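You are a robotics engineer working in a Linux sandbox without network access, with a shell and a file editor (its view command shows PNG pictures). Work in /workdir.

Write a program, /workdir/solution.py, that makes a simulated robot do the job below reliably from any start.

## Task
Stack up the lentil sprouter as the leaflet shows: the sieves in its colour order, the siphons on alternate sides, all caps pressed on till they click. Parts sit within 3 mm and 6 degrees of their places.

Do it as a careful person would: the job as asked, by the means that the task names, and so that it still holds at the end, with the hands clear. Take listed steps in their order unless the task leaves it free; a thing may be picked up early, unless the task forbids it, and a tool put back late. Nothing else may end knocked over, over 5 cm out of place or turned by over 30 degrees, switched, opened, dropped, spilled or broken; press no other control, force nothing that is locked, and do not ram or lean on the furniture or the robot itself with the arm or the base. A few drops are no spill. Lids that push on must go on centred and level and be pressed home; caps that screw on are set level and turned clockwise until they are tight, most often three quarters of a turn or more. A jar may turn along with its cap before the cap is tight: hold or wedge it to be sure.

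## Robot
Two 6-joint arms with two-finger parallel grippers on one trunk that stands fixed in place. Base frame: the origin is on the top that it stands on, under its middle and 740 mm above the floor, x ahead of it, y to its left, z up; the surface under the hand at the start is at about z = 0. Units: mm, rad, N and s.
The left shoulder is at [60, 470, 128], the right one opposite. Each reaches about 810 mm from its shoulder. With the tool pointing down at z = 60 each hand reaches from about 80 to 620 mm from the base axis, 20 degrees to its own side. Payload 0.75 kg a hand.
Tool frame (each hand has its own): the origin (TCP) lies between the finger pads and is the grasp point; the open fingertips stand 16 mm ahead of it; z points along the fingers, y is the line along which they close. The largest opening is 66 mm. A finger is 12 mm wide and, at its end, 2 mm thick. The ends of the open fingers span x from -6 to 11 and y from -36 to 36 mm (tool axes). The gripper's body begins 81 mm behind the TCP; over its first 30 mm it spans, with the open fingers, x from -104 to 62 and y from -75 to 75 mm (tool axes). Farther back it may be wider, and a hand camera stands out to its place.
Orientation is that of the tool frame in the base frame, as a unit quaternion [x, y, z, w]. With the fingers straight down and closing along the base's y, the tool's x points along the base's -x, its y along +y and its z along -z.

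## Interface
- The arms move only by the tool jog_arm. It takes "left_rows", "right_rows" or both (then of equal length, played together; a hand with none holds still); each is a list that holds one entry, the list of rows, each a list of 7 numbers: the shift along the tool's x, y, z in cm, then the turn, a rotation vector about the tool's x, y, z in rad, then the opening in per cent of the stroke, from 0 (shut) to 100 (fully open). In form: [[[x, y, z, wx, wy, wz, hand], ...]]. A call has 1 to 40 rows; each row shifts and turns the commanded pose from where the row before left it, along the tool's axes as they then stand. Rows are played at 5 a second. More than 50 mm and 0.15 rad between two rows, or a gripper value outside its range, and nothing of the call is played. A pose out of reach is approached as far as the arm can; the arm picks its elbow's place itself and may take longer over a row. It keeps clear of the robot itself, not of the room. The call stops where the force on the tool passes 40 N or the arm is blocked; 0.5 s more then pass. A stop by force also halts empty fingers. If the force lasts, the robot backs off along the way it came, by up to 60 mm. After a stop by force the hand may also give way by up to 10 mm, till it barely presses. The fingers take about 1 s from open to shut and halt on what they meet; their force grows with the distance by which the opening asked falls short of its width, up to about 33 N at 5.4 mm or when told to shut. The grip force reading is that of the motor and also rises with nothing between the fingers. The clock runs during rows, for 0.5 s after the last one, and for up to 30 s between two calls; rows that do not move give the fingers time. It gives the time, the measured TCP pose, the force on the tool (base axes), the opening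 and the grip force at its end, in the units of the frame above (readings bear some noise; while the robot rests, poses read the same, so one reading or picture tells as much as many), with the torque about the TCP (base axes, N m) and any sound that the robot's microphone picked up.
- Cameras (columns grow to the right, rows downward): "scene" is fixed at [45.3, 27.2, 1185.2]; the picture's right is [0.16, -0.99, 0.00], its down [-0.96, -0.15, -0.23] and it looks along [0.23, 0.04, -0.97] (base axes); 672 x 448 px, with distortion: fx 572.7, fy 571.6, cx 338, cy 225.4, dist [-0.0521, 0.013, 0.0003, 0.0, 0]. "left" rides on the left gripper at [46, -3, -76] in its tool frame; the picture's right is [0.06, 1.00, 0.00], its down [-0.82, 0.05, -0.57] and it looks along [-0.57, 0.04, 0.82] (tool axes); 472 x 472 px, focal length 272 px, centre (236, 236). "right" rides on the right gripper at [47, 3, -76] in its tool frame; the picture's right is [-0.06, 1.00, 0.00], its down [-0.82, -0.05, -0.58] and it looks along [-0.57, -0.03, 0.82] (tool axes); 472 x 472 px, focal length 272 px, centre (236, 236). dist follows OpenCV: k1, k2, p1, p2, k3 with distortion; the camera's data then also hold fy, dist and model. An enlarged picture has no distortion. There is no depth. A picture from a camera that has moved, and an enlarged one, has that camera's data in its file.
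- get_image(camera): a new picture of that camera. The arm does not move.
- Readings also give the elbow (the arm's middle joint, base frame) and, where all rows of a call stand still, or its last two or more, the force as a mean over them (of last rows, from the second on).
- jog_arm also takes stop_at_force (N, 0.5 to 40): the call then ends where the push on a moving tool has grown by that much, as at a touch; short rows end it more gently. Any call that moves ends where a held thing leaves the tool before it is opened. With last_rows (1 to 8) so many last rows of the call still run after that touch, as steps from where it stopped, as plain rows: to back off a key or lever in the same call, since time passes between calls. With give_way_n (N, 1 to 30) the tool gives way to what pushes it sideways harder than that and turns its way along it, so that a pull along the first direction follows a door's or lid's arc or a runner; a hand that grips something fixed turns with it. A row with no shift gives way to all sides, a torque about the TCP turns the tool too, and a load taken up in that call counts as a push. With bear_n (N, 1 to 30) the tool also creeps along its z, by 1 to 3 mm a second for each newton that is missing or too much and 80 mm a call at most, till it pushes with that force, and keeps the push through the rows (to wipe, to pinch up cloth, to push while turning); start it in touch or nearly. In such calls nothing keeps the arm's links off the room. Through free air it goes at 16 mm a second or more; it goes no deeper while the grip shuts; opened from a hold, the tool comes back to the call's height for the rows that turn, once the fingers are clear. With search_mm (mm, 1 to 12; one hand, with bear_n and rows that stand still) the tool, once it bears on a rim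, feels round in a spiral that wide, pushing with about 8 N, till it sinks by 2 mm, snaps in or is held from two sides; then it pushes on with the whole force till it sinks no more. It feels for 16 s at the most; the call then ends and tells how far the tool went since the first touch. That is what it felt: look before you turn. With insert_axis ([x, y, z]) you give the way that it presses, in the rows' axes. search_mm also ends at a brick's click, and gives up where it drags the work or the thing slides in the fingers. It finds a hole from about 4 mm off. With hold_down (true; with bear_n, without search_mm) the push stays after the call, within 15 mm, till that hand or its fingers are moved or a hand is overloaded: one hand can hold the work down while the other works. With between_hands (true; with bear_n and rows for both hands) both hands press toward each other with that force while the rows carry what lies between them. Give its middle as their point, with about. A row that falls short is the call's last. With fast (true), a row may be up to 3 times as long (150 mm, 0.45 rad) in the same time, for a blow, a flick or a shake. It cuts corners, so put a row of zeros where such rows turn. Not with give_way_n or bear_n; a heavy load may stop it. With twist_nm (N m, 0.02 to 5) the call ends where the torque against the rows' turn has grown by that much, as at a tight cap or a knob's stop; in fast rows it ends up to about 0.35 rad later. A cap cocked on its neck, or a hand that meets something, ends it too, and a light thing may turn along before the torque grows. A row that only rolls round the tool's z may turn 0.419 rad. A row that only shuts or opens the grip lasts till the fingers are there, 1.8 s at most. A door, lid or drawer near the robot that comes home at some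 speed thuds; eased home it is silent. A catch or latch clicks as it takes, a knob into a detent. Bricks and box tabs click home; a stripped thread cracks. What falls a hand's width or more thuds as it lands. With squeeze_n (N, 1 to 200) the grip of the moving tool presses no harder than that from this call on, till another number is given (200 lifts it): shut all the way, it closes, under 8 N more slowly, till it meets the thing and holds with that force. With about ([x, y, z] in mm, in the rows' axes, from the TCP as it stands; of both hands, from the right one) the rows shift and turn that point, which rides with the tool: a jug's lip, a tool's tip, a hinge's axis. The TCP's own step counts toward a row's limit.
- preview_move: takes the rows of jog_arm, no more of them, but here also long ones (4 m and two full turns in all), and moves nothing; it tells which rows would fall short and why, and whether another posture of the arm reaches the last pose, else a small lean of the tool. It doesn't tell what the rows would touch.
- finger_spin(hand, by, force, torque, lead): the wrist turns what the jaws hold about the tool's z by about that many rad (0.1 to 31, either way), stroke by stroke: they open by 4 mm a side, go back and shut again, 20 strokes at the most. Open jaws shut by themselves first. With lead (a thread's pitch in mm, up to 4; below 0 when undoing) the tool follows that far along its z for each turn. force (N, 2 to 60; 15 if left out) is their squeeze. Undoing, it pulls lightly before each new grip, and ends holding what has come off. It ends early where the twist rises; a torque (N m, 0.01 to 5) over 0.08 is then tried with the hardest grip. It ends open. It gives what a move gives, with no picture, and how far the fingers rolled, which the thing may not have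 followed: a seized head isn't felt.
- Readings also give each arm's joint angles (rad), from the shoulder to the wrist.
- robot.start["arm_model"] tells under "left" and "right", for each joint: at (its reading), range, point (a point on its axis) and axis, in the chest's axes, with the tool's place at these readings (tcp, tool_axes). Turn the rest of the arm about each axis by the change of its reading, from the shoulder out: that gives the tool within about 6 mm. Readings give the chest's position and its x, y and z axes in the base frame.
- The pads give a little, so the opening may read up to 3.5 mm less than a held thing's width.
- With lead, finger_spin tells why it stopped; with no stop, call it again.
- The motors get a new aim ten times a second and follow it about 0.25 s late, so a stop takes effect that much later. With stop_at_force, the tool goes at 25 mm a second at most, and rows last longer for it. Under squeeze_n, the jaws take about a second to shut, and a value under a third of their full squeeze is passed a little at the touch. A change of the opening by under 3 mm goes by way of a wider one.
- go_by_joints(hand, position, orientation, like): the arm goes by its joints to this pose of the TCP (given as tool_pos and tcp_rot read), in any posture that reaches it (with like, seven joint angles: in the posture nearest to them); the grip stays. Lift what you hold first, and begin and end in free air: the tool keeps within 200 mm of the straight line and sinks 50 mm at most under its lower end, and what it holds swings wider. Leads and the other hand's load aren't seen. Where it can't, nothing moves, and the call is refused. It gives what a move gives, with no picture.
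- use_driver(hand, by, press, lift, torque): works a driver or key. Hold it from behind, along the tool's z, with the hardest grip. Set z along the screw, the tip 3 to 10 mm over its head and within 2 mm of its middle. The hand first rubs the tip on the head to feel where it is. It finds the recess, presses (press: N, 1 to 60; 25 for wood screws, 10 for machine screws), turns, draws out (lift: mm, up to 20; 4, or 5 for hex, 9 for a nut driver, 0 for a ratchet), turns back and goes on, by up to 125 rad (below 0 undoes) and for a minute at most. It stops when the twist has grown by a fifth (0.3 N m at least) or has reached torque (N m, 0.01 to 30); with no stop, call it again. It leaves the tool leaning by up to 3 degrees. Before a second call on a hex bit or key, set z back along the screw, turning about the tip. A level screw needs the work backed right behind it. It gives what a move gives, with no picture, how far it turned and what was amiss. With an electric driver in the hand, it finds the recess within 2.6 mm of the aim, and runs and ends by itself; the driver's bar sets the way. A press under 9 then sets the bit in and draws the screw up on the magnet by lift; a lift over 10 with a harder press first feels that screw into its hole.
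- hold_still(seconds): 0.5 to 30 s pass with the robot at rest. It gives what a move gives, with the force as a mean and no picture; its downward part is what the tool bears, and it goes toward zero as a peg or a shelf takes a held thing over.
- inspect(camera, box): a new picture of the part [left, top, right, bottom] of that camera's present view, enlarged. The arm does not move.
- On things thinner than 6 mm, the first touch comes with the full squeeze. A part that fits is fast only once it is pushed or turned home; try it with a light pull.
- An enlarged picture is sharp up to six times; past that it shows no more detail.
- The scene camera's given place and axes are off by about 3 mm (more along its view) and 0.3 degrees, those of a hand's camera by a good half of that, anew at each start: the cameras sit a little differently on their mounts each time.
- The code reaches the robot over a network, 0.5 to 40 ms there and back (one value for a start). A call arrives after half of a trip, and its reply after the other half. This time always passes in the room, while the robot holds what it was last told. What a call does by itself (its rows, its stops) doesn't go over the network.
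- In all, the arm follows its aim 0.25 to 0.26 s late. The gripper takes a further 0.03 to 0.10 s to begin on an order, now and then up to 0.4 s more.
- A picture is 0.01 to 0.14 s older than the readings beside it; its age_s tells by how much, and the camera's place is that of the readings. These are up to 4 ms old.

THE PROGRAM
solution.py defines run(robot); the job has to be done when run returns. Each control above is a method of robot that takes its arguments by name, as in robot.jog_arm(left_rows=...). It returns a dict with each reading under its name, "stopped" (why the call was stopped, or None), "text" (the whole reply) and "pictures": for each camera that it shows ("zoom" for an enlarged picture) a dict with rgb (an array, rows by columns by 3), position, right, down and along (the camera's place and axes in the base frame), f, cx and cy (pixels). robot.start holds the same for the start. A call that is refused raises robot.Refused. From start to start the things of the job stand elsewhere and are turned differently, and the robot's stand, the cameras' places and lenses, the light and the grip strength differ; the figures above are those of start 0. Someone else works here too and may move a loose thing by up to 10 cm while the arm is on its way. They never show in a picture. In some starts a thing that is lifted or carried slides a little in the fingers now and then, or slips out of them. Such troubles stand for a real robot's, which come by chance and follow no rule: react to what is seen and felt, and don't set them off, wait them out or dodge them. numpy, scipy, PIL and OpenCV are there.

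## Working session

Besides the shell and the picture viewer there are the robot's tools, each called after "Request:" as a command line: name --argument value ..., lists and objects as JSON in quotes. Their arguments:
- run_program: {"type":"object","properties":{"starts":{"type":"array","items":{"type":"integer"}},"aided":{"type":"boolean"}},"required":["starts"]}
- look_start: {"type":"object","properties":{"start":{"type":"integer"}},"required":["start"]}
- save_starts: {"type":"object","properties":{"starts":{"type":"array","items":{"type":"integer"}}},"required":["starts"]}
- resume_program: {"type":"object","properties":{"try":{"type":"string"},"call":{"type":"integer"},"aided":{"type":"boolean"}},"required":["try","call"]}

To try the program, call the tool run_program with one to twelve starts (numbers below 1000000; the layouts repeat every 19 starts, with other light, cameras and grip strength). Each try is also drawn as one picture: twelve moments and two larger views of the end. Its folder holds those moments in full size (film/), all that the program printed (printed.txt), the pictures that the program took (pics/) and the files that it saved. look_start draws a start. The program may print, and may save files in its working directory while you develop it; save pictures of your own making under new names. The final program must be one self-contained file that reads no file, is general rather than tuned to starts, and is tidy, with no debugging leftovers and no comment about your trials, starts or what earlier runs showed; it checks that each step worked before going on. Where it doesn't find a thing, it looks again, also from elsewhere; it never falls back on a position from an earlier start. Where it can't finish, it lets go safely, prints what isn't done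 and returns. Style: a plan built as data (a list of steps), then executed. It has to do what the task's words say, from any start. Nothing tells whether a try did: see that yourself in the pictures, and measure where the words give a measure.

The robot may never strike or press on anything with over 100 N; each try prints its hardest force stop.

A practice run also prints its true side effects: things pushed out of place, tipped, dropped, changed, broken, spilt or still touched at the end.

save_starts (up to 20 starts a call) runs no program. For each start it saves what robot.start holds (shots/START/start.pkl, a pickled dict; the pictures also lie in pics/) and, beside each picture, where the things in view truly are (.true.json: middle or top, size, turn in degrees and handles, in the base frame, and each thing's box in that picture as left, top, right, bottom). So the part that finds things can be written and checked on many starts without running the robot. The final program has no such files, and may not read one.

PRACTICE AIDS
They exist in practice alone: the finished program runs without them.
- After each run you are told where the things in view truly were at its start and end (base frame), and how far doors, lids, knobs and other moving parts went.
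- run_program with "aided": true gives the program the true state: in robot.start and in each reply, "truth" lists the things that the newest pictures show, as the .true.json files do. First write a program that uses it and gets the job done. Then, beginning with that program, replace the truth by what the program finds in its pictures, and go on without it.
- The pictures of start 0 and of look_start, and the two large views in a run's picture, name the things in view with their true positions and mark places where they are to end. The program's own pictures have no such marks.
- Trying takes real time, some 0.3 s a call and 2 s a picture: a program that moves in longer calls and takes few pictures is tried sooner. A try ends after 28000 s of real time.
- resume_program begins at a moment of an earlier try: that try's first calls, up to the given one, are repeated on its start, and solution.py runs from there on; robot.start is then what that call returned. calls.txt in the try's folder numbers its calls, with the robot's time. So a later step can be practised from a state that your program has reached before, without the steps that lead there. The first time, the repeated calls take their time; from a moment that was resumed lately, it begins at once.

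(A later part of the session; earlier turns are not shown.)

```bash
cd /workdir && cat src/c_fit.py src/d_arm.py
```

```text
# ---------------------------------------------------------------- fitting shapes to a picture

class View:
    """A picture without distortion, and the camera that took it."""

    def __init__(self, picture, lens):
        self.rgb = picture["rgb"].astype(np.float32)
        self.focal = picture["f"]
        self.centre = np.array([picture["cx"], picture["cy"]]) - 0.5
        self.lens = lens
        self.camera = lens.frame
        self.blocked = np.zeros(self.rgb.shape[:2], np.uint8)
        self.balls = np.zeros((0, 4))

    @property
    def eye(self):
        return self.camera[:3, 3]

    def local(self, points):
        return (points - self.eye) @ self.camera[:3, :3]

    def pixels(self, points):
        local = self.local(points)
        return self.centre + self.focal * local[..., :2] / np.maximum(local[..., 2:], 1.0)

    def scale(self, point):
        """Pixels to a millimetre at that point."""
        return self.focal / max(self.local(point)[2], 60.0)

    def shows(self, pixels, border=2):
        size = np.array(self.blocked.shape[::-1])
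        whole = np.clip(np.round(pixels), 0, size - 1).astype(int)
        inside = ((pixels >= border) & (pixels <= size - 1 - border)).all(-1)
        return inside & (self.blocked[whole[..., 1], whole[..., 0]] == 0)

    def sees(self, points, covers=()):
        """Which points are in the picture, with neither an arm nor a cover before them."""
        seen = self.shows(self.pixels(points)) & ~behind_balls(self.balls, points, self.eye)
        seen[seen] = ~hidden_by(covers, points[seen], self.eye, 1.0)
        return seen


def behind_balls(balls, points, eye):
    rays, centres = points - eye, balls[:, :3] - eye
    along = unit(rays) @ centres.T
    return (((centres ** 2).sum(1) - along ** 2 < balls[:, 3] ** 2)
            & (along < norm(rays, axis=1)[:, None]) & (along > 0)).any(1)


def camera_of(picture):
    axes = np.array([picture[name] for name in ("right", "down", "along")]).T
    return pose(picture["position"], Rotation.from_matrix(axes).as_matrix())


def sample(image, pixels):
    """Values of image between its pixels; pixels is rows x columns x 2."""
    return cv2.remap(image, pixels.astype(np.float32), None, cv2.INTER_LINEAR,
                     borderMode=cv2.BORDER_REPLICATE)


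def hidden_by(bodies, points, eye, margin):
    hidden = np.zeros(len(points), bool)
    for solids, frame in bodies:
        back = inv(frame)
        for solid in solids:
            hidden |= solid.hides(apply(back, points), apply(back, eye), margin)
    return hidden


def silhouette(view, shape, frame):
    """The outline of a shape and of its marks: points, normals in the picture and tints."""
    eye = apply(inv(frame), view.eye)
    pieces = [solid.outline(eye) for solid in shape.opaque]
    points, tangents, outward = (np.vstack(columns) @ frame[:3, :3].T for columns in zip(*pieces))
    points += frame[:3, 3]
    tinted = np.arange(len(points)) < sum(len(piece[0]) for piece in pieces[:len(shape.solids)])
    pixels = view.pixels(points)
    normals = unit(view.pixels(points + 0.1 * tangents) - pixels)[:, ::-1] * (1, -1)
    normals *= np.sign((normals * (view.pixels(points + 0.1 * outward) - pixels)).sum(1))[:, None]
    behind = points + unit(outward) * 0.7 + 200 * unit(points - view.eye)
    facing, outer = ~hidden_by([(shape.opaque, frame)], np.r_[points, behind],
                               view.eye, -0.15).reshape(2, -1)
    tinted &= outer
    return points[facing], normals[facing], np.outer(tinted[facing], shape.tint)


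def contour(view, shape, frame, covers=()):
    """The visible part of the silhouette, and its share of the whole."""
    points, normals, tints = silhouette(view, shape, frame)
    seen = view.sees(points, covers)
    return points[seen], normals[seen], tints[seen], seen.mean()


def edges_across(view, pixels, normals, tints, reach):
    """The strongest colour steps on each normal: their distances (pixels) and merits (0 to 1)."""
    steps = np.arange(-np.ceil(reach) - 1.5, np.ceil(reach) + 2, 0.5)
    lines = pixels[:, None] + steps[:, None] * normals[:, None]
    sideways = (normals[:, ::-1] * (1, -1))[:, None]
    colours = sum(sample(view.rgb, lines + k * sideways) for k in (-1.2, 0, 1.2)) / 3
    change = (colours[:, :-3] - colours[:, 3:]) / (
        (colours[:, :-3] + colours[:, 3:]).mean(2, keepdims=True) / 2 + 25)
    change = 1.8 * change - 0.8 * change.mean(2, keepdims=True)
    size = norm(change, axis=2)
    left, middle, right = size[:, :-2], size[:, 1:-1], size[:, 2:]
    peak = (middle >= left) & (middle > right) & (middle > 0.05) & view.shows(lines[:, 2:-3], 1)
    agrees = (change[:, 1:-1] * tints[:, None]).sum(2) / (middle + 1e-6)
    merits = peak * middle / (middle + 0.2) * np.clip(0.55 + 2 * agrees, 0.15, 1)
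    places = steps[2:-3] + 0.25 + 0.25 * (left - right) / np.minimum(left + right - 2 * middle, -1e-6)
    best = np.argsort(-merits, axis=1)[:, :5]
    merits = np.take_along_axis(merits, best, 1)
    return np.where(merits > 0, np.take_along_axis(places, best, 1), 0), merits


def edge_rates(view, points, normals, origin):
    """How far each outline point moves along its normal (pixels) as its body is nudged."""
    local = view.local(points)
    slope = np.c_[normals, -(normals * local[:, :2]).sum(1) / local[:, 2]] * view.focal / local[:, 2:]
    slope = slope @ view.camera[:3, :3].T
    return np.c_[slope, np.cross(points - origin, slope)]


@dataclass
class Fit:
    pose: np.ndarray
    support: float = 0.0        # share of the visible outline that lies on an edge
    detail: float = 0.0         # how strongly the marks show
    share: float = 0.0          # share of the outline that is visible
    count: int = 0              # visible outline points
    colour: np.ndarray = None
    information: np.ndarray = None
    pull: np.ndarray = None


def fit(view, shape, guess, doubt, covers, start, reach):
    """Moves a shape from start until its outline lies on edges.

    guess and its covariance doubt hold the result in place where the picture does not.
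    """
    frame, stiffness = start, inv(doubt)
    scale = view.scale(frame[:3, 3])
    finest = max(0.7, 0.22 * scale)
    for widths in np.geomspace(max(reach * 0.6, finest), finest, 12).reshape(3, 4):
        points, normals, tints, share = contour(view, shape, frame, covers)
        pixels, tinted = view.pixels(points), tints.any(1)
        if tinted.sum() < 6:
            return Fit(frame)
        places, merits = edges_across(view, pixels, normals, tints, 2 * widths[0] + 1)
        rates = edge_rates(view, points, normals, frame[:3, 3])
        strayed, step, rows = offset(frame, guess), np.zeros(6), np.arange(len(points))
        for width in np.repeat(widths, 2):
            misses = places - (rates @ step)[:, None]
            likely = merits * np.exp(-0.5 * (misses / width) ** 2)
            chosen = likely.argmax(1)
            weights = likely[rows, chosen] / width ** 2
            information = rates.T @ (rates * weights[:, None])
            step = np.linalg.solve(information + stiffness,
                                   rates.T @ (weights * places[rows, chosen]) - stiffness @ strayed)
        frame = nudged(frame, step)
    matched = likely.max(1)
    inside = sample(view.rgb, (pixels - 1.5 * scale * normals)[None, tinted])[0]
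    return Fit(frame, np.minimum(matched[tinted] / 0.4, 1).mean(),
               matched[~tinted].sum() / ((~tinted).sum() + 10), share, len(points),
               np.median(inside, 0), information, stiffness @ (strayed + step))


def slopes(rgb, tint, blur):
    """The directions in which a picture loses that tint; clear edges all count alike."""
    likeness = np.log(rgb + 25) @ (1.8 * tint - 0.8 * tint.mean()).astype(np.float32)
    slope = -np.dstack(np.gradient(cv2.GaussianBlur(likeness, (0, 0), blur))[::-1])
    return slope / (norm(slope, axis=2, keepdims=True) + np.float32(0.07 / blur))


def starts_near(view, shape, guess, doubt, covers):
    """The likeliest poses on a grid that spans the doubt, and the grid's pitch in pixels."""
    points, normals, tints, _ = contour(view, shape, guess, covers)
    picked = np.flatnonzero(tints.any(1))
    picked = picked[::len(picked) // 70 + 1]
    if len(picked) < 6:
        return [], 0.0
    points, normals = points[picked], normals[picked]
    root = np.linalg.cholesky(doubt)
    _, sizes, ways = np.linalg.svd(edge_rates(view, points, normals, guess[:3, 3]) @ root)
    sizes *= np.sqrt(2 / len(points))
    if sizes[0] < 1.5:
        return [guess], 1 + 2 * sizes[0]
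    pitch = max(2.0, np.prod(sizes[:3] + 1) ** (1 / 3) / 4)
    grid = np.array(list(itertools.product(*[
        np.arange(-int(3.5 * size / pitch), int(3.5 * size / pitch) + 1) * pitch / size
        for size in sizes[:3]])))
    steps = grid @ ways[:3] @ root.T
    turns = Rotation.from_rotvec(steps[:, 3:]).as_matrix().transpose(0, 2, 1)
    pixels = view.pixels((points - guess[:3, 3]) @ turns + (guess[:3, 3] + steps[:, :3])[:, None])
    scores = (sample(slopes(view.rgb, shape.tint, 0.6 * pitch), pixels) * normals).sum(2).mean(1)
    scores -= 0.004 * (grid ** 2).sum(1)
    starts = []
    while len(starts) < 3 and scores.max() > 0.05:
        best = scores.argmax()
        starts.append(nudged(guess, steps[best]))
        scores[scores < 0.6 * scores[best]] = 0
        scores[norm((grid - grid[best]) * sizes[:3], axis=1) < 2.2 * pitch] = 0
    return starts, 2 * pitch + sizes[3]


def locate(view, shape, guess, doubt, covers=()):
    starts, reach = starts_near(view, shape, guess, doubt, covers)
    return max((fit(view, shape, guess, doubt, covers, start, reach) for start in starts),
               key=lambda result: result.support, default=Fit(guess))


def from_above(view, level, cell=1.5):
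    """The picture redrawn as a map of the plane at that height; None if it shows no table."""
    (near, far), (right, left) = TABLE
    grid = np.dstack(np.meshgrid(np.arange(near, far, cell), np.arange(left, right, -cell), [level]))
    pixels = view.pixels(grid)
    shown = view.shows(pixels)
    if shown.sum() < 2000 or view.eye[2] < level + 60:
        return None
    part = np.ix_(*[np.arange(kept.min(), kept.max() + 1) for kept in np.nonzero(shown)])
    cx, cy = (view.eye - grid[part][0, 0])[:2] * (1, -1) / cell + 0.5
    picture = dict(rgb=sample(view.rgb, pixels[part]), f=(view.eye[2] - level) / cell, cx=cx, cy=cy)
    plan = View(picture, view.lens)
    plan.camera, plan.blocked = pose(view.eye, np.diag([1, -1, -1])), ~shown[part]
    return plan, grid[part]


def likely_places(view, shape, most, height):
    """Level poses at that height where the picture looks like this shape, the best first."""
    mapped = from_above(view, height + shape.level)
    if mapped is None:
        return []
    plan, grid = mapped
    middle = grid[~plan.blocked].mean(0)
    half = int(1.3 * norm(shape.skin, axis=1).max() * plan.scale(middle)) + 3
    slope = slopes(plan.rgb, shape.tint, 1.5) * ~plan.blocked[..., None]
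    slope = cv2.copyMakeBorder(slope, half, half, half, half, cv2.BORDER_CONSTANT)
    yaws, scores = np.arange(0, max(shape.period, DEG), 5 * DEG), []
    for yaw in yaws:
        points, normals, tints = silhouette(plan, shape, flat(*middle[:2], height, yaw))
        pixels = plan.pixels(points) - plan.pixels(middle) + 0.7 * normals
        columns, rows = np.clip(np.round(pixels).astype(int).T + half, 0, 2 * half)
        stencil = np.zeros((2 * half + 1, 2 * half + 1, 2), np.float32)
        np.add.at(stencil, (rows, columns), normals * tints.any(1)[:, None] / tints.any(1).sum())
        scores.append(cv2.matchTemplate(slope, stencil, cv2.TM_CCORR))
    best, places = np.max(scores, axis=0), []
    while len(places) < most and best.max() > 0.2:
        row, column = np.unravel_index(best.argmax(), best.shape)
        yaw = yaws[np.argmax([score[row, column] for score in scores])]
        places.append(flat(*grid[row, column, :2], height, yaw))
        cv2.circle(best, (int(column), int(row)), half // 3 + 2, 0, -1)
    return places


# ---------------------------------------------------------------- the arms

AXES = np.array([(0, 0, 1), (0, 1, 0), (0, 1, 0), (0, 0, 1), (0, 1, 0), (0, 0, 1)], float)
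LINKS = np.array([(0, 0, 0), (59.55, 0, 300), (0, 0, 200), (0, 0, 100), (0, 0, 104.8), (0, 0, 95)])
LOWEST = np.array([-2.9, -1.2, 0.36, -2.9, 0.25, -2.9])
HIGHEST = np.array([2.9, 1.17, 2.75, 2.9, 2.12, 2.9])
DOWN = np.diag([-1.0, 1.0, -1.0, 1.0])
STROKE = 66.0
TABLE = ((20, 720), (-600, 720))

# What is unknown of an arm: its joints' zeros, their bending under load, where its base
# stands, and a remainder at the tool that changes from place to place.
ZEROS, BENDING, BASE, SLACK = slice(0, 6), slice(6, 12), slice(12, 15), slice(15, 21)
SLACK_DOUBT = spread(0.8, 0.25 * DEG)
ARM_DOUBT = block_diag(spread(np.array([1.5, 1, 1]) * DEG, np.array([3.5, 2.5, 2.5]) * DEG),
                       spread(0.05 * DEG, 0.4 * DEG), np.diag([6, 6, 4]) ** 2, SLACK_DOUBT)


def chain(joints):
    """The tool's pose and the joints' places and axes, all from the shoulder."""
    turn, place, places, axes = np.eye(3), np.zeros(3), [], []
    for axis, link, angle in zip(AXES, LINKS, joints):
        places.append(place)
        axes.append(turn @ axis)
        turn = turn @ rot(axis * angle)
        place = place + turn @ link
    return pose(place, turn), np.array(places), np.array(axes)


def unchain(tool):
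    """Joint angles for a tool pose; beyond reach the elbow comes out straight."""
    x, y, z = tool[:3, 3] - LINKS[4:, 2].sum() * tool[:3, 2]
    upper, fore, kink = norm(LINKS[1]), LINKS[2:4, 2].sum(), np.arctan2(*LINKS[1, ::2])
    cosine = (x * x + y * y + z * z - upper ** 2 - fore ** 2) / (2 * upper * fore)
    elbow = np.arccos(np.clip(cosine, -1, 1))
    waist = np.arctan2(y, x)
    raised = np.arctan2(np.hypot(x, y), z) - np.arctan2(np.sin(elbow), upper / fore + np.cos(elbow))
    wrist = (rot(UP * waist) @ rot(AXES[1] * (raised + elbow))).T @ tool[:3, :3]
    return np.array([waist, raised - kink, elbow + kink, np.arctan2(wrist[1, 2], wrist[0, 2]),
                     tilt_of(wrist), np.arctan2(wrist[2, 1], -wrist[2, 0])])


def loads(joints):
    """The hand's weight as a torque on each joint, in hand weights times 100 mm."""
    _, places, axes = chain(joints)
    arms = places[5] - places
    return (axes[:, 1] * arms[:, 0] - axes[:, 0] * arms[:, 1]) / 100


def sag_and_friction(joints):
    """How far each joint hangs from its aim, and how far to either side of that it sticks."""
    load = loads(joints)
    return (load * (0, 4.9, 2, 8, 3, 0) / 1000,
            ((2, 4.5, 3, 2, 3, 2.5) + abs(load) * (0, 3.2, 1, 2, 1, 0)) / 1000)


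@cache
def hand_balls(gap):
    """Balls (centre and radius, in the tool's frame) that fill the fingers and the hand."""
    balls = [(x, side * (gap / 2 + y), 15 - back, radius)
             for side in (1, -1) for back in (0, 5, 11, 19, 29, 42)
             for radius in [0.9 + 0.17 * back]
             for x, y in ((-1.9 - 0.36 * back + radius, radius),
                          (8 + 0.19 * back - radius, 1.6 + 0.48 * back - radius))]
    balls += [(x, side * (gap / 2 + y), z, 19) for side in (1, -1)
              for x, y, z in ((-15, 15, -52), (5, 22, -52), (-12, 26, -80), (8, 26, -80))]
    balls += [(0, y, -115, 34) for y in (-40, 0, 40)]
    balls += [(40, 0, -98, 22), (-50, 0, -125, 25), (-80, 0, -112, 33), (0, 0, -160, 40)]
    return np.array(balls)


FINGER = np.array([(8.6, -0.4, 16.4), (8.6, 2.4, 16.4), (-2.8, -0.4, 16.4), (-30, -0.4, -55),
                   (19, 22, -40), (29, 50, -55), (-45, 50, -55)])


class Arm:
    """One arm: its readings, the pose that it is told, and the errors of its model."""

    def __init__(self, cell, name, side):
        self.cell, self.name, self.side = cell, name, side
        self.shoulder = np.array([60.0, 470.0 * side, 128.0])
        self.errors = np.zeros(len(ARM_DOUBT))
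        self.slot = cell.belief.enrol(self, ARM_DOUBT)
        self.opening = self.gap = STROKE
        self.load = self.grasp = None
        start = cell.robot.start
        self.joints = self.told(self.tool_in(start))
        self.aim, self.in_step = self.tool_in(start), False
        self.mount = inv(self.tool_in(start)) @ camera_of(start["pictures"][name])
        self.lens = Body(cell.belief, self.mount, spread(1.8, 0.25 * DEG), self)

    @property
    def other(self):
        return next(arm for arm in self.cell.arms if arm is not self)

    def tool_in(self, reply):
        return pose(reply[self.name + "_tool_pos"],
                    Rotation.from_quat(reply[self.name + "_tcp_rot"]).as_matrix())

    def told(self, tool):
        """The joint angles that the robot itself links with a tool pose."""
        return unchain(shifted(tool, -self.shoulder))

    def nominal(self, joints):
        return shifted(chain(joints)[0], self.shoulder)

    def tool_at(self, joints):
        """Where the tool truly is at these readings."""
        bent = joints + self.errors[ZEROS] + self.errors[BENDING] * loads(joints)
        return nudged(shifted(self.nominal(bent), self.errors[BASE]), self.errors[SLACK])

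    def joints_for(self, tool):
        """The readings at which the tool truly has this pose."""
        bent = self.told(shifted(nudged(tool, -self.errors[SLACK]), -self.errors[BASE]))
        joints = bent - self.errors[ZEROS]
        return joints - self.errors[BENDING] * loads(joints)

    @property
    def frame(self):
        return self.tool_at(self.joints)

    def rates(self):
        tool, places, axes = chain(self.joints + self.errors[ZEROS])
        by_joint = np.vstack([np.cross(axes, tool[:3, 3] - places).T, axes.T])
        rates = np.zeros((6, len(self.cell.belief.doubt)))
        rates[:, self.slot] = np.c_[by_joint, by_joint * loads(self.joints), np.eye(6, 3), np.eye(6)]
        return rates

    def correct(self, step):
        self.errors += step

    def note(self, tool):
        """Takes in a reading of the tool's pose."""
        joints = self.told(tool)
        way = norm((joints - self.joints) * (400, 400, 300, 200, 200, 100))
        kept = np.exp(-way / 2000 - (way / 200) ** 2)
        self.errors[SLACK] *= kept
        self.cell.belief.fade(self.slot[SLACK], kept, SLACK_DOUBT)
        self.joints = joints

    def balls(self, joints, gap):
        """Balls that fill the hand and, after them, the arm."""
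        tool, places, _ = chain(joints + self.errors[ZEROS])
        base = self.shoulder + self.errors[BASE]
        hand = hand_balls(round(gap))
        limbs = base + np.vstack([np.linspace(places[4], places[2], 7),
                                  np.linspace(places[2], places[0], 6)[1:]])
        return np.c_[np.vstack([apply(self.tool_at(joints), hand[:, :3]), limbs]),
                     np.r_[hand[:, 3], np.full(len(limbs), 42)]]

    def line(self, *tools):
        """Joint angles along straight lines through these tool poses."""
        path = [self.joints_for(tools[0])]
        for start, end in zip(tools, tools[1:]):
            step = offset(end, start)
            count = int(norm(step * (1, 1, 1, 200, 200, 200)) / 15) + 1
            path += [self.joints_for(nudged(start, step * k / count)) for k in range(1, count + 1)]
        return path

    def aims_along(self, path, pace):
        """One aim a row that takes the joints along path in spite of sag and friction."""
        path = np.array([self.joints, *path])
        path = np.vstack([np.linspace(a, b, 5) for a, b in zip(path, path[1:])])
        tools = [chain(joints)[0] for joints in path]
        steps = np.array([offset(b, a) for a, b in zip(tools, tools[1:])])
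        lengths = np.max([norm(steps[:, :3], axis=1), 300 * norm(steps[:, 3:], axis=1),
                          280 * abs(np.diff(path, axis=0)).max(1)], axis=0)
        marks = np.r_[0, np.cumsum(lengths + 1e-9)]
        speeds = [0.35, 0.7, *np.ones(max(0, int(np.ceil(marks[-1] / pace - 2.2)))), 0.7, 0.35, 0.1]
        lead = self.told(self.aim) - self.joints + sag_and_friction(self.joints)[0]
        aims, last = [self.told(self.aim)], self.joints
        for mark in np.cumsum(speeds) / sum(speeds) * marks[-1]:
            joints = np.array([np.interp(mark, marks, angles) for angles in path.T])
            sag, friction = sag_and_friction(joints)
            stuck = np.clip(lead, -friction - 0.004, friction + 0.004) * np.exp(-30 * abs(joints - last))
            lead = np.clip(lead + 4 * (joints - last),
                           np.minimum(-friction, stuck), np.maximum(friction, stuck))
            step = offset(chain(joints - sag + lead)[0], chain(aims[-1])[0])
            count = 1 + int(max(norm(step[:3]) / 48, norm(step[3:]) / 0.145))
            aims += list(np.linspace(aims[-1], joints - sag + lead, count + 1)[1:])
            last = joints
        return aims[1:]

    def play(self, aims, **options):
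        """Sends joint aims as rows, rounded as the robot rounds them."""
        for first in range(0, len(aims), 40):
            rows = []
            for joints in aims[first:first + 40]:
                step = inv(self.aim) @ self.nominal(joints)
                shift, turn = np.round(step[:3, 3] / 10, 2), np.round(rotvec(step), 4)
                self.aim = self.aim @ pose(10 * shift, rot(turn))
                rows.append([float(v) for v in (*shift, *turn, 100 * self.opening / STROKE)])
            reply = self.cell.call("jog_arm", **{self.name + "_rows": [rows]}, **options)
            if options or reply["stopped"] or any("out of reach" in key for key in reply):
                self.aim, self.in_step = self.nominal(self.joints), False
                if not options:
                    raise Trouble(f"the {self.name} arm stopped short: {reply['stopped']}")
        return reply

    def follow(self, path, pace=36.0):
        return self.play(self.aims_along(path, pace))

    def move(self, *tools, pace=12.0):
        return self.follow(self.line(self.frame, *tools)[1:], pace)

    def grip(self, opening):
        rows = int(abs(opening - self.gap) / 12) + 3
        self.opening = opening
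        return self.play([self.told(self.aim)] * rows)

    def get_in_step(self):
        """Makes the robot's commanded pose known again; needs free air round the hand."""
        self.aim = self.nominal(self.joints - sag_and_friction(self.joints)[0])
        self.cell.call("go_by_joints", hand=self.name, position=self.aim[:3, 3].tolist(),
                       orientation=Rotation.from_matrix(self.aim[:3, :3]).as_quat().tolist())
        self.in_step = True

    def posture(self, bearing, radius, height, lean=0.0, roll=0.0):
        """Joint angles by degrees toward the other arm, reach, height, outward lean and roll."""
        turn = rot(AXES[1] * -lean * DEG) @ DOWN[:3, :3] @ rot(UP * roll * self.side * DEG)
        return unchain(flat(0, 0, 0, -self.side * bearing * DEG)
                       @ pose((radius, 0, height - self.shoulder[2]), turn))
```

```bash
cd /workdir && cat src/e_belief.py src/f_cell.py
```

```text
# ---------------------------------------------------------------- what is believed

class Trouble(Exception):
    """A step did not work; it may be tried again."""


class Belief:
    """One Kalman filter over the errors of the arms, the cameras and the things."""

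    def __init__(self):
        self.doubt = np.zeros((0, 0))
        self.members = []

    def enrol(self, member, doubt):
        self.members.append(member)
        self.doubt = block_diag(self.doubt, doubt)
        return np.arange(len(self.doubt) - len(doubt), len(self.doubt))

    def fade(self, slot, kept, fresh):
        self.doubt[slot] *= kept
        self.doubt[:, slot] *= kept
        self.doubt[np.ix_(slot, slot)] += (1 - kept ** 2) * fresh

    def loosen(self, bodies, doubt):
        """Allows that these bodies have moved as one, about the place of the first."""
        rates = np.zeros((len(self.doubt), 6))
        for body in bodies:
            rates[body.slot] = lever(body.local[:3, 3] - bodies[0].local[:3, 3])
        self.doubt += rates @ doubt @ rates.T

    def between(self, body, other):
        """How the errors show in the pose of body relative to other, and that pose's doubt."""
        rates = body.rates() - lever(body.place - other.frame[:3, 3]) @ other.rates()
        return rates, rates @ self.doubt @ rates.T

    def absorb(self, rates, step, information, pull):
        """Takes in a fit that lay step away from what was expected; far ones count less."""
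        noise = spread(0.15 + 0.05 * norm(step[:3]), 0.1 * DEG + 0.05 * norm(step[3:]))
        gain = self.doubt @ rates.T @ inv(np.eye(6) + information @ (rates @ self.doubt @ rates.T + noise))
        change = gain @ (information @ step + pull)
        self.doubt -= gain @ information @ rates @ self.doubt
        self.doubt = (self.doubt + self.doubt.T) / 2
        for member in self.members:
            member.correct(change[member.slot])


class Body:
    """Something with a pose, in the room or riding on a hand."""

    def __init__(self, belief, local, doubt, hand=None, shape=None):
        self.belief, self.local, self.hand, self.shape = belief, local, hand, shape
        self.slot = belief.enrol(self, doubt)
        self.merit = 0.0        # how well it has matched its shape
        self.facing = 0.0       # how sure it is that its ends are not mixed up

    @property
    def frame(self):
        return self.hand.frame @ self.local if self.hand else self.local

    @property
    def place(self):
        return self.frame[:3, 3]

    def rates(self):
        if self.hand is None:
            return np.eye(6, len(self.belief.doubt), self.slot[0])
        tool = self.hand.frame
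        rates = lever(self.place - tool[:3, 3]) @ self.hand.rates()
        rates[:, self.slot] = twice(tool)
        return rates

    def correct(self, step):
        self.local = nudged(self.local, step)

    def pass_to(self, hand):
        """From now on it rides on that hand or, with None, rests in the room."""
        frame, change = self.frame, np.eye(len(self.belief.doubt))
        change[self.slot] = (twice(hand.frame).T @ self.belief.between(self, hand)[0] if hand
                             else self.rates())
        self.belief.doubt = change @ self.belief.doubt @ change.T
        self.hand, self.local = hand, inv(hand.frame) @ frame if hand else frame


# ---------------------------------------------------------------- looking

class Fingertips:
    """The edges of the fingers that their own camera sees; it stands in for a Shape."""

    tint = -unit(np.ones(3))
    EDGES = (((7, 0, 15.8), (-0.9, 0, 15.8), (0, -1, 0)),
             ((-2.44, 0.15, 14.3), (-14.9, 3.6, -20.2), (0, -1, 0)),
             ((8.16, 1.98, 14.8), (12.72, 13.43, -9.2), (1, 0, 0)))

    def __init__(self, gap):
        self.gap = gap
        self.solids = self.opaque = [self]

    def outline(self, _):
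        pieces = [np.array(np.broadcast_arrays(np.linspace(a, b, 16) + (0, self.gap / 2, 0),
                                               unit(np.subtract(b, a)), out)) * (1, side, 1)
                  for a, b, out in self.EDGES for side in (1, -1)]
        return np.concatenate(pieces, axis=1)

    @staticmethod
    def hides(points, *_):
        return np.zeros(len(points), bool)


ON_TABLE = spread((6, 6, 0.2), (0.002, 0.002, 0.1))


def slots_along_y(view, frame):
    """Above zero if a sieve's slots run along its y axis, below zero if along its x axis."""
    ticks = np.arange(-28, 28, 0.5)
    points = apply(frame, np.dstack(np.meshgrid(ticks, ticks, [5.0])))
    if view.scale(frame[:3, 3]) < 1.2 or not view.sees(points[::10, ::10].reshape(-1, 3)).all():
        return 0.0
    grey = np.log(sample(view.rgb, view.pixels(points)).mean(2) + 25)
    fine = cv2.GaussianBlur(grey, (0, 0), 0.7) - cv2.GaussianBlur(grey, (0, 0), 1.6)
    across, along = np.median(fine, axis=0).std(), np.median(fine, axis=1).std()
    return (across - along) / (across + along + 0.01)


class Cell:
    """The robot and what it has seen of the table."""

    def __init__(self, robot):
        self.robot, self.belief = robot, Belief()
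        self.overview = robot.start["pictures"]["scene"]
        self.lens = Body(self.belief, camera_of(self.overview), spread(4, 0.35 * DEG))
        self.arms = [Arm(self, "left", 1), Arm(self, "right", -1)]
        self.things = []
        self.stack = []
        self.last_seen = {}

    def call(self, name, **arguments):
        reply = getattr(self.robot, name)(**arguments)
        for arm in self.arms:
            arm.note(arm.tool_in(reply))
            arm.gap = reply[arm.name + "_finger_gap"]
        return reply

    def all_of(self, shape):
        return [thing for thing in self.things if thing.shape is shape]

    def view_from(self, arm):
        picture = self.robot.get_image(camera=arm.name)["pictures"][arm.name]
        arm.note(camera_of(picture) @ inv(arm.mount))
        view = View(picture, arm.lens)
        view.balls = arm.other.balls(arm.other.joints, arm.other.gap)
        if arm.lens.merit < 3 and arm.gap > STROKE - 2:
            tips = Body(self.belief, np.eye(4), spread(0.05, 0.001), arm, Fingertips(arm.gap))
            arm.lens.merit += self.measure(view, tips).support
        for side in (1, -1):
            pixels = view.pixels(apply(arm.frame, (FINGER + (0, arm.gap / 2, 0)) * (1, side, 1)))
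            cv2.fillConvexPoly(view.blocked, cv2.convexHull(np.round(pixels).astype(np.int32)), 1)
        return view

    def zoom(self, point, scale):
        """The scene camera's view round a point, with about scale pixels to a millimetre."""
        whole = View(self.overview, self.lens)
        size = np.array(whole.blocked.shape[::-1])
        half = size / 2 * np.clip(whole.scale(point) / scale, 1 / 6, 1)
        aside = whole.pixels(point) - whole.centre
        bent = 1 + self.overview.get("dist", [0])[0] * min(norm(aside / whole.focal), 1) ** 2
        middle = np.clip(whole.centre + aside * bent, half, size - half)
        box = np.r_[middle - half, middle + half].round(1).tolist()
        view = View(self.robot.inspect(camera="scene", box=box)["pictures"]["zoom"], self.lens)
        view.balls = np.vstack([arm.balls(arm.joints, arm.gap) for arm in self.arms])
        return view

    def tiles(self):
        """Enlarged views that together show as much of the table as the scene camera can."""
        spots = np.array(list(itertools.product(*[spaced(low + 60, high - 60, 40)
                                                  for low, high in TABLE], [20])))
        whole = View(self.overview, self.lens)
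        spots = spots[whole.shows(whole.pixels(spots), 20)]
        while len(spots):
            pixels = whole.pixels(spots)
            inner = np.outer([whole.scale(spot) for spot in spots], (250, 150))
            within = (abs(pixels[:, None] - pixels) < inner[:, None]).all(2)
            best = (within.sum(1) * within[:, pixels.sum(1).argmin()]).argmax()
            yield self.zoom(spots[best], 1.1)
            spots = spots[~within[best]]

    def covers(self, view, frame, but=None):
        """The things that may stand between the camera and a pose."""
        ray = unit(view.eye - frame[:3, 3])
        return [(thing.shape.screens, thing.frame) for thing in self.things if thing is not but
                and norm(np.cross(thing.place - frame[:3, 3], ray)) < 1.8 * thing.shape.girth + 90]

    def sight(self, view, thing, slack=0.0):
        """Looks for a thing near its expected pose; slack is a further doubt of that pose."""
        doubt = self.belief.between(thing, view.lens)[1] + spread(0.2, 0.15 * DEG) + slack
        view.camera = view.lens.frame
        return locate(view, thing.shape, thing.frame, doubt, self.covers(view, thing.frame, thing))

    def measure(self, view, thing, enough=0.55):
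        """Learns from a thing's outline if enough of it shows where it is expected."""
        found = self.sight(view, thing)
        if found.support > enough:
            trust = found.support * min(2.0, 150 / found.count)
            self.belief.absorb(self.belief.between(thing, view.lens)[0], offset(found.pose, thing.frame),
                               trust * found.information, trust * found.pull)
            view.camera = view.lens.frame
        return found

    def track(self, view, things, slack):
        """Measures the first of things that may, all as one, have moved by about slack."""
        thing = things[0]
        turn = twice(thing.hand.frame) if thing.hand else np.eye(6)
        still = self.sight(view, thing).support
        if still < 0.9 and self.sight(view, thing, turn @ slack @ turn.T).support > max(still + 0.1, 0.6):
            trace("moved", thing.shape.name, still)
            self.belief.loosen(things, slack)
            self.measure(view, thing)
        return self.review(view, [thing]).get(thing, Fit(thing.frame))

    def tell_ends_apart(self, view, thing, found):
        """Turns a thing's pose round if its marks match better that way."""
        turn = flat(0, 0, 0, thing.shape.period)
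        if thing.shape in SIEVES.values():
            evidence = slots_along_y(view, found.pose)
        else:
            other = found.pose @ turn
            evidence = found.share * (found.detail - fit(
                view, thing.shape, other, spread(0.3, 0.3 * DEG), (), other, 1).detail)
        thing.facing += evidence * view.scale(thing.place) ** 2
        if thing.facing < 0:
            thing.local, thing.facing = thing.local @ turn, -thing.facing

    def review(self, view, things=None):
        """Measures these things, or all that the picture should show well; returns the fits."""
        shares = {thing: view.sees(apply(thing.frame, thing.shape.skin)).mean()
                  for thing in things or self.loose() + self.carriers()[-1:]}
        fits = {}
        for thing in sorted(shares, key=lambda thing: -shares[thing] * len(thing.shape.skin)):
            if shares[thing] > (0 if things else 0.6) and view.scale(thing.place) > 0.5:
                fits[thing] = found = self.measure(view, thing, 0.5 if things else 0.7)
                if found.support > 0.7 and thing.shape.period and thing in self.loose():
                    self.tell_ends_apart(view, thing, found)
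        return fits

    def take_stock(self, view):
        """Forgets the loose things that the picture shows to be gone, and looks for missing ones."""
        fits = self.review(view)
        for thing in self.loose():
            if thing in fits and fits[thing].support < 0.5 and contour(
                    view, thing.shape, thing.frame, self.covers(view, thing.frame, thing))[3] > 0.7:
                self.forget(thing)
        self.discover([view])
        show("stock", view, fits)

    def forget(self, thing):
        trace("forget", thing.shape.name, thing.place)
        self.last_seen[thing.shape] = thing.place
        self.things.remove(thing)

    def carriers(self):
        """The parts of the stack on which others are set, from the bottom up."""
        return [thing for thing in self.stack if thing.shape in (PAN, TRAY, LID)]

    def loose(self):
        return [thing for thing in self.things
                if thing.shape is not LEAFLET and not thing.hand and thing not in self.stack]

    def missing(self):
        return [shape for shape, count in PARTS.items() if len(self.all_of(shape)) < count]

    def taken(self, shape, frame):
        """Whether a known thing stands where this one would."""
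        return any(norm(thing.place[:2] - frame[:2, 3]) < 0.7 * (thing.shape.girth + shape.girth)
                   for thing in self.things if not thing.hand and thing.shape is not LEAFLET)

    def sightings(self, view, shape, guesses):
        """The merit and the pose, relative to the camera, of each guess that proves right."""
        for guess in guesses:
            rates = lever(guess[:3, 3] - view.eye) @ view.lens.rates()
            found = locate(view, shape, guess, ON_TABLE / 3 + rates @ self.belief.doubt @ rates.T,
                           self.covers(view, guess))
            merit = found.support * found.share ** 0.4
            if merit > 0.7 and colour_of(found.colour) == shape.colour:
                yield merit, inv(view.camera) @ found.pose

    def discover(self, views, height=0.0):
        """Looks all over these pictures for the parts that are missing."""
        sightings = []
        for view, shape in itertools.product(views, self.missing()):
            view.camera = view.lens.frame
            guesses = [guess for guess in likely_places(view, shape, PARTS[shape] + 4, height)
                       if not self.taken(shape, guess) and view.scale(guess[:3, 3]) > 0.6]
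            sightings += [(*sighting, view, shape) for sighting in self.sightings(view, shape, guesses)]
        for _, seen, view, shape in sorted(sightings, key=lambda sighting: -sighting[0]):
            view.camera = view.lens.frame
            frame = view.camera @ seen
            ray = frame[:3, 3] - view.eye
            frame = flat(*(view.eye + ray * (height - view.eye[2]) / ray[2]), yaw_of(frame))
            if shape in self.missing() and not self.taken(shape, frame):
                self.add(view, shape, frame, ON_TABLE)

    def add(self, view, shape, frame, doubt):
        self.things.append(Body(self.belief, frame, doubt, shape=shape))
        self.review(view, self.things[-1:])
        trace("add", shape.name, frame[:3, 3])

    def discover_leaflet(self, view):
        """The leaflet leans back somewhere along the far side of the table."""
        facing_robot = flat(0, 0, 0, -90 * DEG) @ pose(turn=rot((60 * DEG, 0, 0)))
        doubt = spread((50, 110, 3), np.array([0.3, 1, 6]) * DEG)
        found = locate(view, LEAFLET, shifted(facing_robot, (TABLE[0][1] - 110, 60, 140)), doubt)
        if found.support > 0.6 and found.share > 0.35:
            self.add(view, LEAFLET, found.pose, spread(4, DEG))


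def read_leaflet(view, frame):
    """From the bottom up, each sieve's colour and whether its siphon is on the right.

    The leaflet has three rows of five panels, and every second one from the third on adds a
    sieve: it shows in the panel's list of parts and again in the drawing. None if unclear.
    """
    hues = {colour: unit(np.subtract(COLOURS[colour][0], COLOURS["white"][0])) for colour in SIEVES}
    levels = []
    for row, column in (divmod(2 + 2 * level, 5) for level in range(len(SIEVES))):
        points = apply(frame, np.dstack(np.meshgrid(80 * column - 200 + np.arange(80),
                                                    117.6 - 86.4 * row - np.arange(44), [0])))
        panel = hue_of(sample(view.rgb, view.pixels(points)))
        panel -= np.median(panel, axis=(0, 1))
        listed, drawing = panel[3:14, 33:52].reshape(-1, 2), panel[22:]
        hue = listed[np.argsort(-norm(listed, axis=1))[:30]].mean(0)
        drawn = (norm(drawing, axis=2) > norm(hue) / 2) & (unit(drawing) @ unit(hue) > 0.93)
        if norm(hue) < 0.13 or drawn.sum() < 40 or not view.shows(view.pixels(points[:, 20:60])).all():
            return None
        levels.append((max(hues, key=lambda colour: hues[colour] @ hue),
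                       np.median(np.nonzero(drawn)[1]) < 40))
    colours, sides = zip(*levels)
    return levels if len(set(colours)) == len(SIEVES) and np.diff(sides).all() else None
```

```bash
cd /workdir && cat src/g_plan.py
```

```text
# ---------------------------------------------------------------- grasps and ways

FIXTURES = [(Shape("fixture", "white", [solid]), flat(*place)) for solid, place in (
    (block(900, 1500, 1, -100, 0), (330, 50)),
    (post(110, 0, 90), (0, 0)), (post(70, 0, 900), (-5, 0)),
    (post(220, 0, 40), (60, 470)), (post(220, 0, 40), (60, -470)))]
PAD = np.array([2.5, 0.0, 9.0])
LEANS = np.arange(-48, 49, 8) * DEG
LIFT = 65.0                         # the length of the straight way to and from a grasp
TAKING, LETTING_GO = 17.0, 7.0      # how much wider than a thing the fingers then open
AWKWARD = 9.0                       # the cost of a route at which a detour is considered


class Obstacles:
    """What an arm must keep clear of."""

    def __init__(self, arm, without=(), extra=(), leeway=0.0):
        bodies = [*FIXTURES, *extra, *[(thing.shape, thing.frame) for thing in arm.cell.things
                                       if thing.hand is not arm and thing not in without]]
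        self.hulls = np.vstack([shape.hull for shape, _ in bodies]).T[..., None]
        self.backs = np.array([inv(frame) for shape, frame in bodies for _ in shape.hull])
        self.arm, self.leeway = arm, leeway

    def room(self, balls):
        """The free distance round each ball."""
        x, y, z = (self.backs[:, :3, :3] @ balls[:, :3].T + self.backs[:, :3, 3:]).transpose(1, 0, 2)
        centre, _, long, wide, inner, bottom, outer, top = self.hulls
        dx, dy = abs(x - centre) - long, abs(y) - wide
        radius = np.hypot(np.maximum(dx, 0), np.maximum(dy, 0)) + np.minimum(np.maximum(dx, dy), 0)
        aside = np.maximum(radius - outer, np.where(inner > FILLED, inner - radius, FILLED))
        above = np.maximum(z - top, bottom - z)
        apart = np.hypot(np.maximum(aside, 0), np.maximum(above, 0))
        return (apart + np.minimum(np.maximum(aside, above), 0)).min(0) - balls[:, 3]

    def cost(self, tool, gap, away):
        """How awkward it is to come to a tool pose from that far away; infinite if impossible."""
        ends = np.array([self.arm.joints_for(tool), self.arm.joints_for(shifted(tool, away))])
        slack = np.minimum(ends - LOWEST, HIGHEST - ends).min(0)
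        if slack.min() < -0.1 * self.leeway or np.ptp(ends, axis=0).max() > 1.2 + self.leeway:
            return np.inf
        balls = np.vstack([self.arm.balls(joints, min(gap, STROKE)) for joints in ends])
        spare = (self.room(balls) / (1.5 + 0.25 * balls[:, 3])).min()
        if spare < 1 - self.leeway:
            return np.inf
        return 3 / spare ** 2 + 3 * np.exp(-slack / (0.1, 0.1, 0.25, 0.1, 0.1, 0.1)).sum() \
            + 0.05 * ends[0, 5] ** 2

    def best_grasps(self, frame, options, away, spare):
        """For each family the cost and its cheapest grasp at frame, the fingers open by spare."""
        best = {}
        for grasp in options:
            cost = self.cost(frame @ grasp.tool, grasp.width + spare, away)
            if cost < best.get(grasp.family, [np.inf])[0]:
                best[grasp.family] = cost, grasp
        return best


@dataclass(eq=False)
class Grasp:
    tool: np.ndarray        # in the thing's frame
    width: float
    family: tuple           # grasps of one family differ only by a symmetry of the thing
    cost: float


@cache
def grasps(shape, from_below=False):
    if shape is TRAY:
        holds = [((x, y, 30), 3, turn + half, cost) for side in (1, -1) for half in (0, 180)
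                 for x, y, turn, cost in ((0, side * 41.1, 0, 0), (25, side * 41.1, 0, 0.8),
                                          (-25, side * 41.1, 0, 0.8), (side * 58.6, 0, 90, 0.5))]
    elif shape is LID:
        holds = [((HANDLE_X, 0, 22), width, turn + half, cost) for half in (0, 180)
                 for width, turn, cost in ((13.5, 90, 0), (35, 0, 1.5))]
    elif shape is FUNNEL:
        holds = [((0, 0, 6), 50, 0, 0) if from_below else ((0, 0, 39.5), 12, 0, 0)]
    elif shape in (CAP, VENT):
        holds = [((0, 0, 13 if shape is CAP else 11.5), 2 * shape.girth, 0, 0)]
    else:
        holds = [((0, 0, 15), 12, turn, 0) for turn in range(0, 180, 20)]
    upright = np.eye(4) if from_below else DOWN
    return [Grasp(way @ flat(*point, turn * DEG) @ upright @ pose(turn=rot((0, -lean, 0))) @ pose(-PAD),
                  width, (index, lean), cost + ((lean + 4 * DEG) / (26 * DEG)) ** 2)
            for index, (point, width, turn, cost) in enumerate(holds)
            for way in shape.turns for lean in LEANS]


@dataclass
class Route:
    """One arm's share in bringing a thing somewhere."""

    cost: float = np.inf
    arm: Arm = None
    grasp: Grasp = None
    target: np.ndarray = None


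def cheapest(routes):
    return min(routes, key=lambda route: route.cost, default=Route())


def joined(arm, takes, puts, target):
    """The best route that takes a thing with one of takes and leaves it with one of puts."""
    return cheapest([Route(grasp.cost + cost + puts[family][0], arm, grasp, target)
                     for family, (cost, grasp) in takes.items() if family in puts])


def direct_route(cell, thing, source, target, rise, extra=()):
    routes, options = [], grasps(thing.shape, target[2, 2] < 0)
    for arm in cell.arms:
        obstacles = Obstacles(arm, [thing], extra)
        puts = obstacles.best_grasps(target, options, UP * rise, LETTING_GO)
        fitting = [grasp for grasp in options if grasp.family in puts]
        routes.append(joined(arm, obstacles.best_grasps(source, fitting, UP * LIFT, TAKING), puts, target))
    return cheapest(routes)


def free_poses(cell, thing):
    """Poses for a thing on free parts of the table, those handiest for both arms first."""
    spots = np.array(list(itertools.product(range(100, 480, 20), range(-400, 401, 20))), float)
    room = np.full(len(spots), 60.0)
    for shape, frame in FIXTURES[1:] + [(t.shape, t.frame) for t in cell.things if t is not thing]:
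        apart = norm(spots[:, None] - apply(frame, shape.skin)[:, :2], axis=2).min(1)
        room = np.minimum(room, apart - norm(thing.shape.skin[:, :2], axis=1).max())
        room[norm(spots - frame[:2, 3], axis=1) < shape.girth] = 0
    reach = np.max([norm(spots - arm.shoulder[:2], axis=1) for arm in cell.arms], axis=0)
    from_stack = norm(spots - cell.stack[0].place[:2], axis=1)
    chosen = []
    for index in np.argsort(reach - 2 * room - np.minimum(from_stack, 200)):
        if room[index] > 10 and all(norm(spots[index] - spot) > 70 for spot in chosen):
            chosen.append(spots[index])
    yaws = yaw_of(cell.stack[0].frame) + np.arange(0, 2 * np.pi / thing.shape.ways, np.pi / 2)
    return [flat(*spot, 0, yaw) for spot in chosen for yaw in yaws]


def relay_route(cell, thing, target, rise):
    """The best route to a free place from which the thing can then be taken to target."""
    best = Route()
    for stop in free_poses(cell, thing):
        route = direct_route(cell, thing, thing.frame, stop, LIFT)
        if route.cost < best.cost:
            route.cost += direct_route(cell, thing, stop, target, rise).cost
            best = cheapest([best, route])
        if best.cost < AWKWARD:
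            break
    return best


def between_balls(some, others):
    return (norm(some[:, None, :3] - others[:, :3], axis=2) - some[:, 3:] - others[:, 3]).min()


def hand_over_routes(giver, thing, takes, target, rise):
    """The giver's and the taker's routes that turn a thing over between their hands.

    takes holds the giver's possible grasps; the taker comes from the thing's other end.
    """
    taker, from_below = giver.other, target[2, 2] < 0
    giving, taking = Obstacles(giver, [thing]), Obstacles(taker, [thing])
    puts = taking.best_grasps(target, grasps(thing.shape, from_below), UP * rise, LETTING_GO)
    given = [grasp for grasp in grasps(thing.shape, not from_below) if grasp.family in takes]
    taken = [grasp for grasp in grasps(thing.shape, from_below) if grasp.family in puts]
    toward_giver = np.array([0, giver.side, 0])
    turn = rot((np.pi / 2 * giver.side * (-1 if from_below else 1), 0, 0))
    pairs = [(Route(), Route())]
    for place in itertools.product((170, 230), (-50, 0, 50), (300, 380, 460)):
        meeting = pose(place, turn)
        gives = giving.best_grasps(meeting, given, toward_giver * LIFT, TAKING)
        first = joined(giver, takes, gives, meeting)
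        second = joined(taker, taking.best_grasps(meeting, taken, -toward_giver * LIFT, TAKING), puts, target)
        if first.arm and second.arm:
            hands = [arm.balls(arm.joints_for(meeting @ grasp.tool), STROKE)
                     for arm, grasp in ((giver, gives[first.grasp.family][1]), (taker, second.grasp))]
            if between_balls(*[balls[balls[:, 3] > 15] for balls in hands]) > 40:
                pairs.append((first, second))
    return min(pairs, key=lambda pair: pair[0].cost + pair[1].cost)


def lookout(arm, points, busy, nearest, slant):
    """Joint angles from which an arm's camera sees these points past the busy balls.

    The camera is at least nearest away, and its hand leans by about slant.
    """
    obstacles, middle = Obstacles(arm), (points.min(0) + points.max(0)) / 2
    toward = np.arctan2(*(middle - arm.shoulder)[1::-1])
    options = [(np.inf, None)]
    for farther, bearing, lean in itertools.product((0, 50, 110, 180), np.arange(-75, 76, 15) * DEG,
                                                    np.arange(5, 80, 10) * DEG):
        ahead = arm.mount[:3, 3] + (nearest + farther) * unit(np.array([-0.2, 0, 1]))
        tool = flat(*middle, toward + bearing) @ pose(turn=rot((0, -lean, 0))) @ DOWN @ pose(-ahead)
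        cost, joints = obstacles.cost(tool, STROKE, 0 * UP), arm.joints_for(tool)
        if cost < np.inf and between_balls(arm.balls(joints, STROKE), busy) > 35:
            lost = behind_balls(busy, points, apply(tool, arm.mount[:3, 3])).mean()
            options.append((cost + 8 * lost + 0.3 * abs(bearing) + 4 * (lean - slant) ** 2
                            + farther / 50, joints))
    joints = min(options, key=lambda option: option[0])[1]
    if joints is None:
        raise Trouble(f"the {arm.name} hand has no place to look from")
    return joints


def way_to(arm, goal):
    """Joint waypoints that bring an arm and its load to goal, clear of everything."""
    obstacles, fence = Obstacles(arm), arm.other.balls(arm.other.joints, arm.other.gap)
    load = apply(arm.load.local, arm.load.shape.skin) if arm.load else np.zeros((0, 3))

    def room(joints):
        balls = np.vstack([arm.balls(joints, max(arm.gap, arm.opening)),
                           np.c_[apply(arm.tool_at(joints), load), np.zeros(len(load))]])
        return min(obstacles.room(balls).min(), between_balls(balls, fence))

    ends = [(joints, arm.tool_at(joints), room(joints)) for joints in (arm.joints, goal)]

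    def clear(a, b):
        return all(room(joints) > min(22, *[spare - 3 + 40 * abs(joints - end).max()
                                            for end, _, spare in ends])
                   for joints in np.linspace(a, b, int((abs(b - a) * (25, 25, 25, 12, 12, 7)).max()) + 2))

    def beside(joints, tool):
        inward = unit((arm.shoulder - tool[:3, 3]) * (1, 1, 0))
        vias = [arm.joints_for(shifted(tool, inward * back + UP * up))
                for back in (0, 50, 120, 220) for up in (0, 40, 100, 170, 240)]
        return [via for via in vias if (via > LOWEST - 0.04).all() and (via < HIGHEST + 0.04).all()
                and abs(via - joints).max() < 2]

    ways = [[arm.joints, a, b, goal] for a in beside(*ends[0][:2]) for b in beside(*ends[1][:2])]
    ways.sort(key=lambda way: norm(np.diff(way, axis=0) * (2, 2, 2, 1, 1, 0.3), axis=1).sum())
    known = cache(lambda a, b: clear(np.array(a), np.array(b)))
    for way in ways:
        if all(known(tuple(way[k]), tuple(way[k + 1])) for k in (0, 2, 1)):
            return way[1:]
    raise Trouble(f"there is no clear way for the {arm.name} arm")
```

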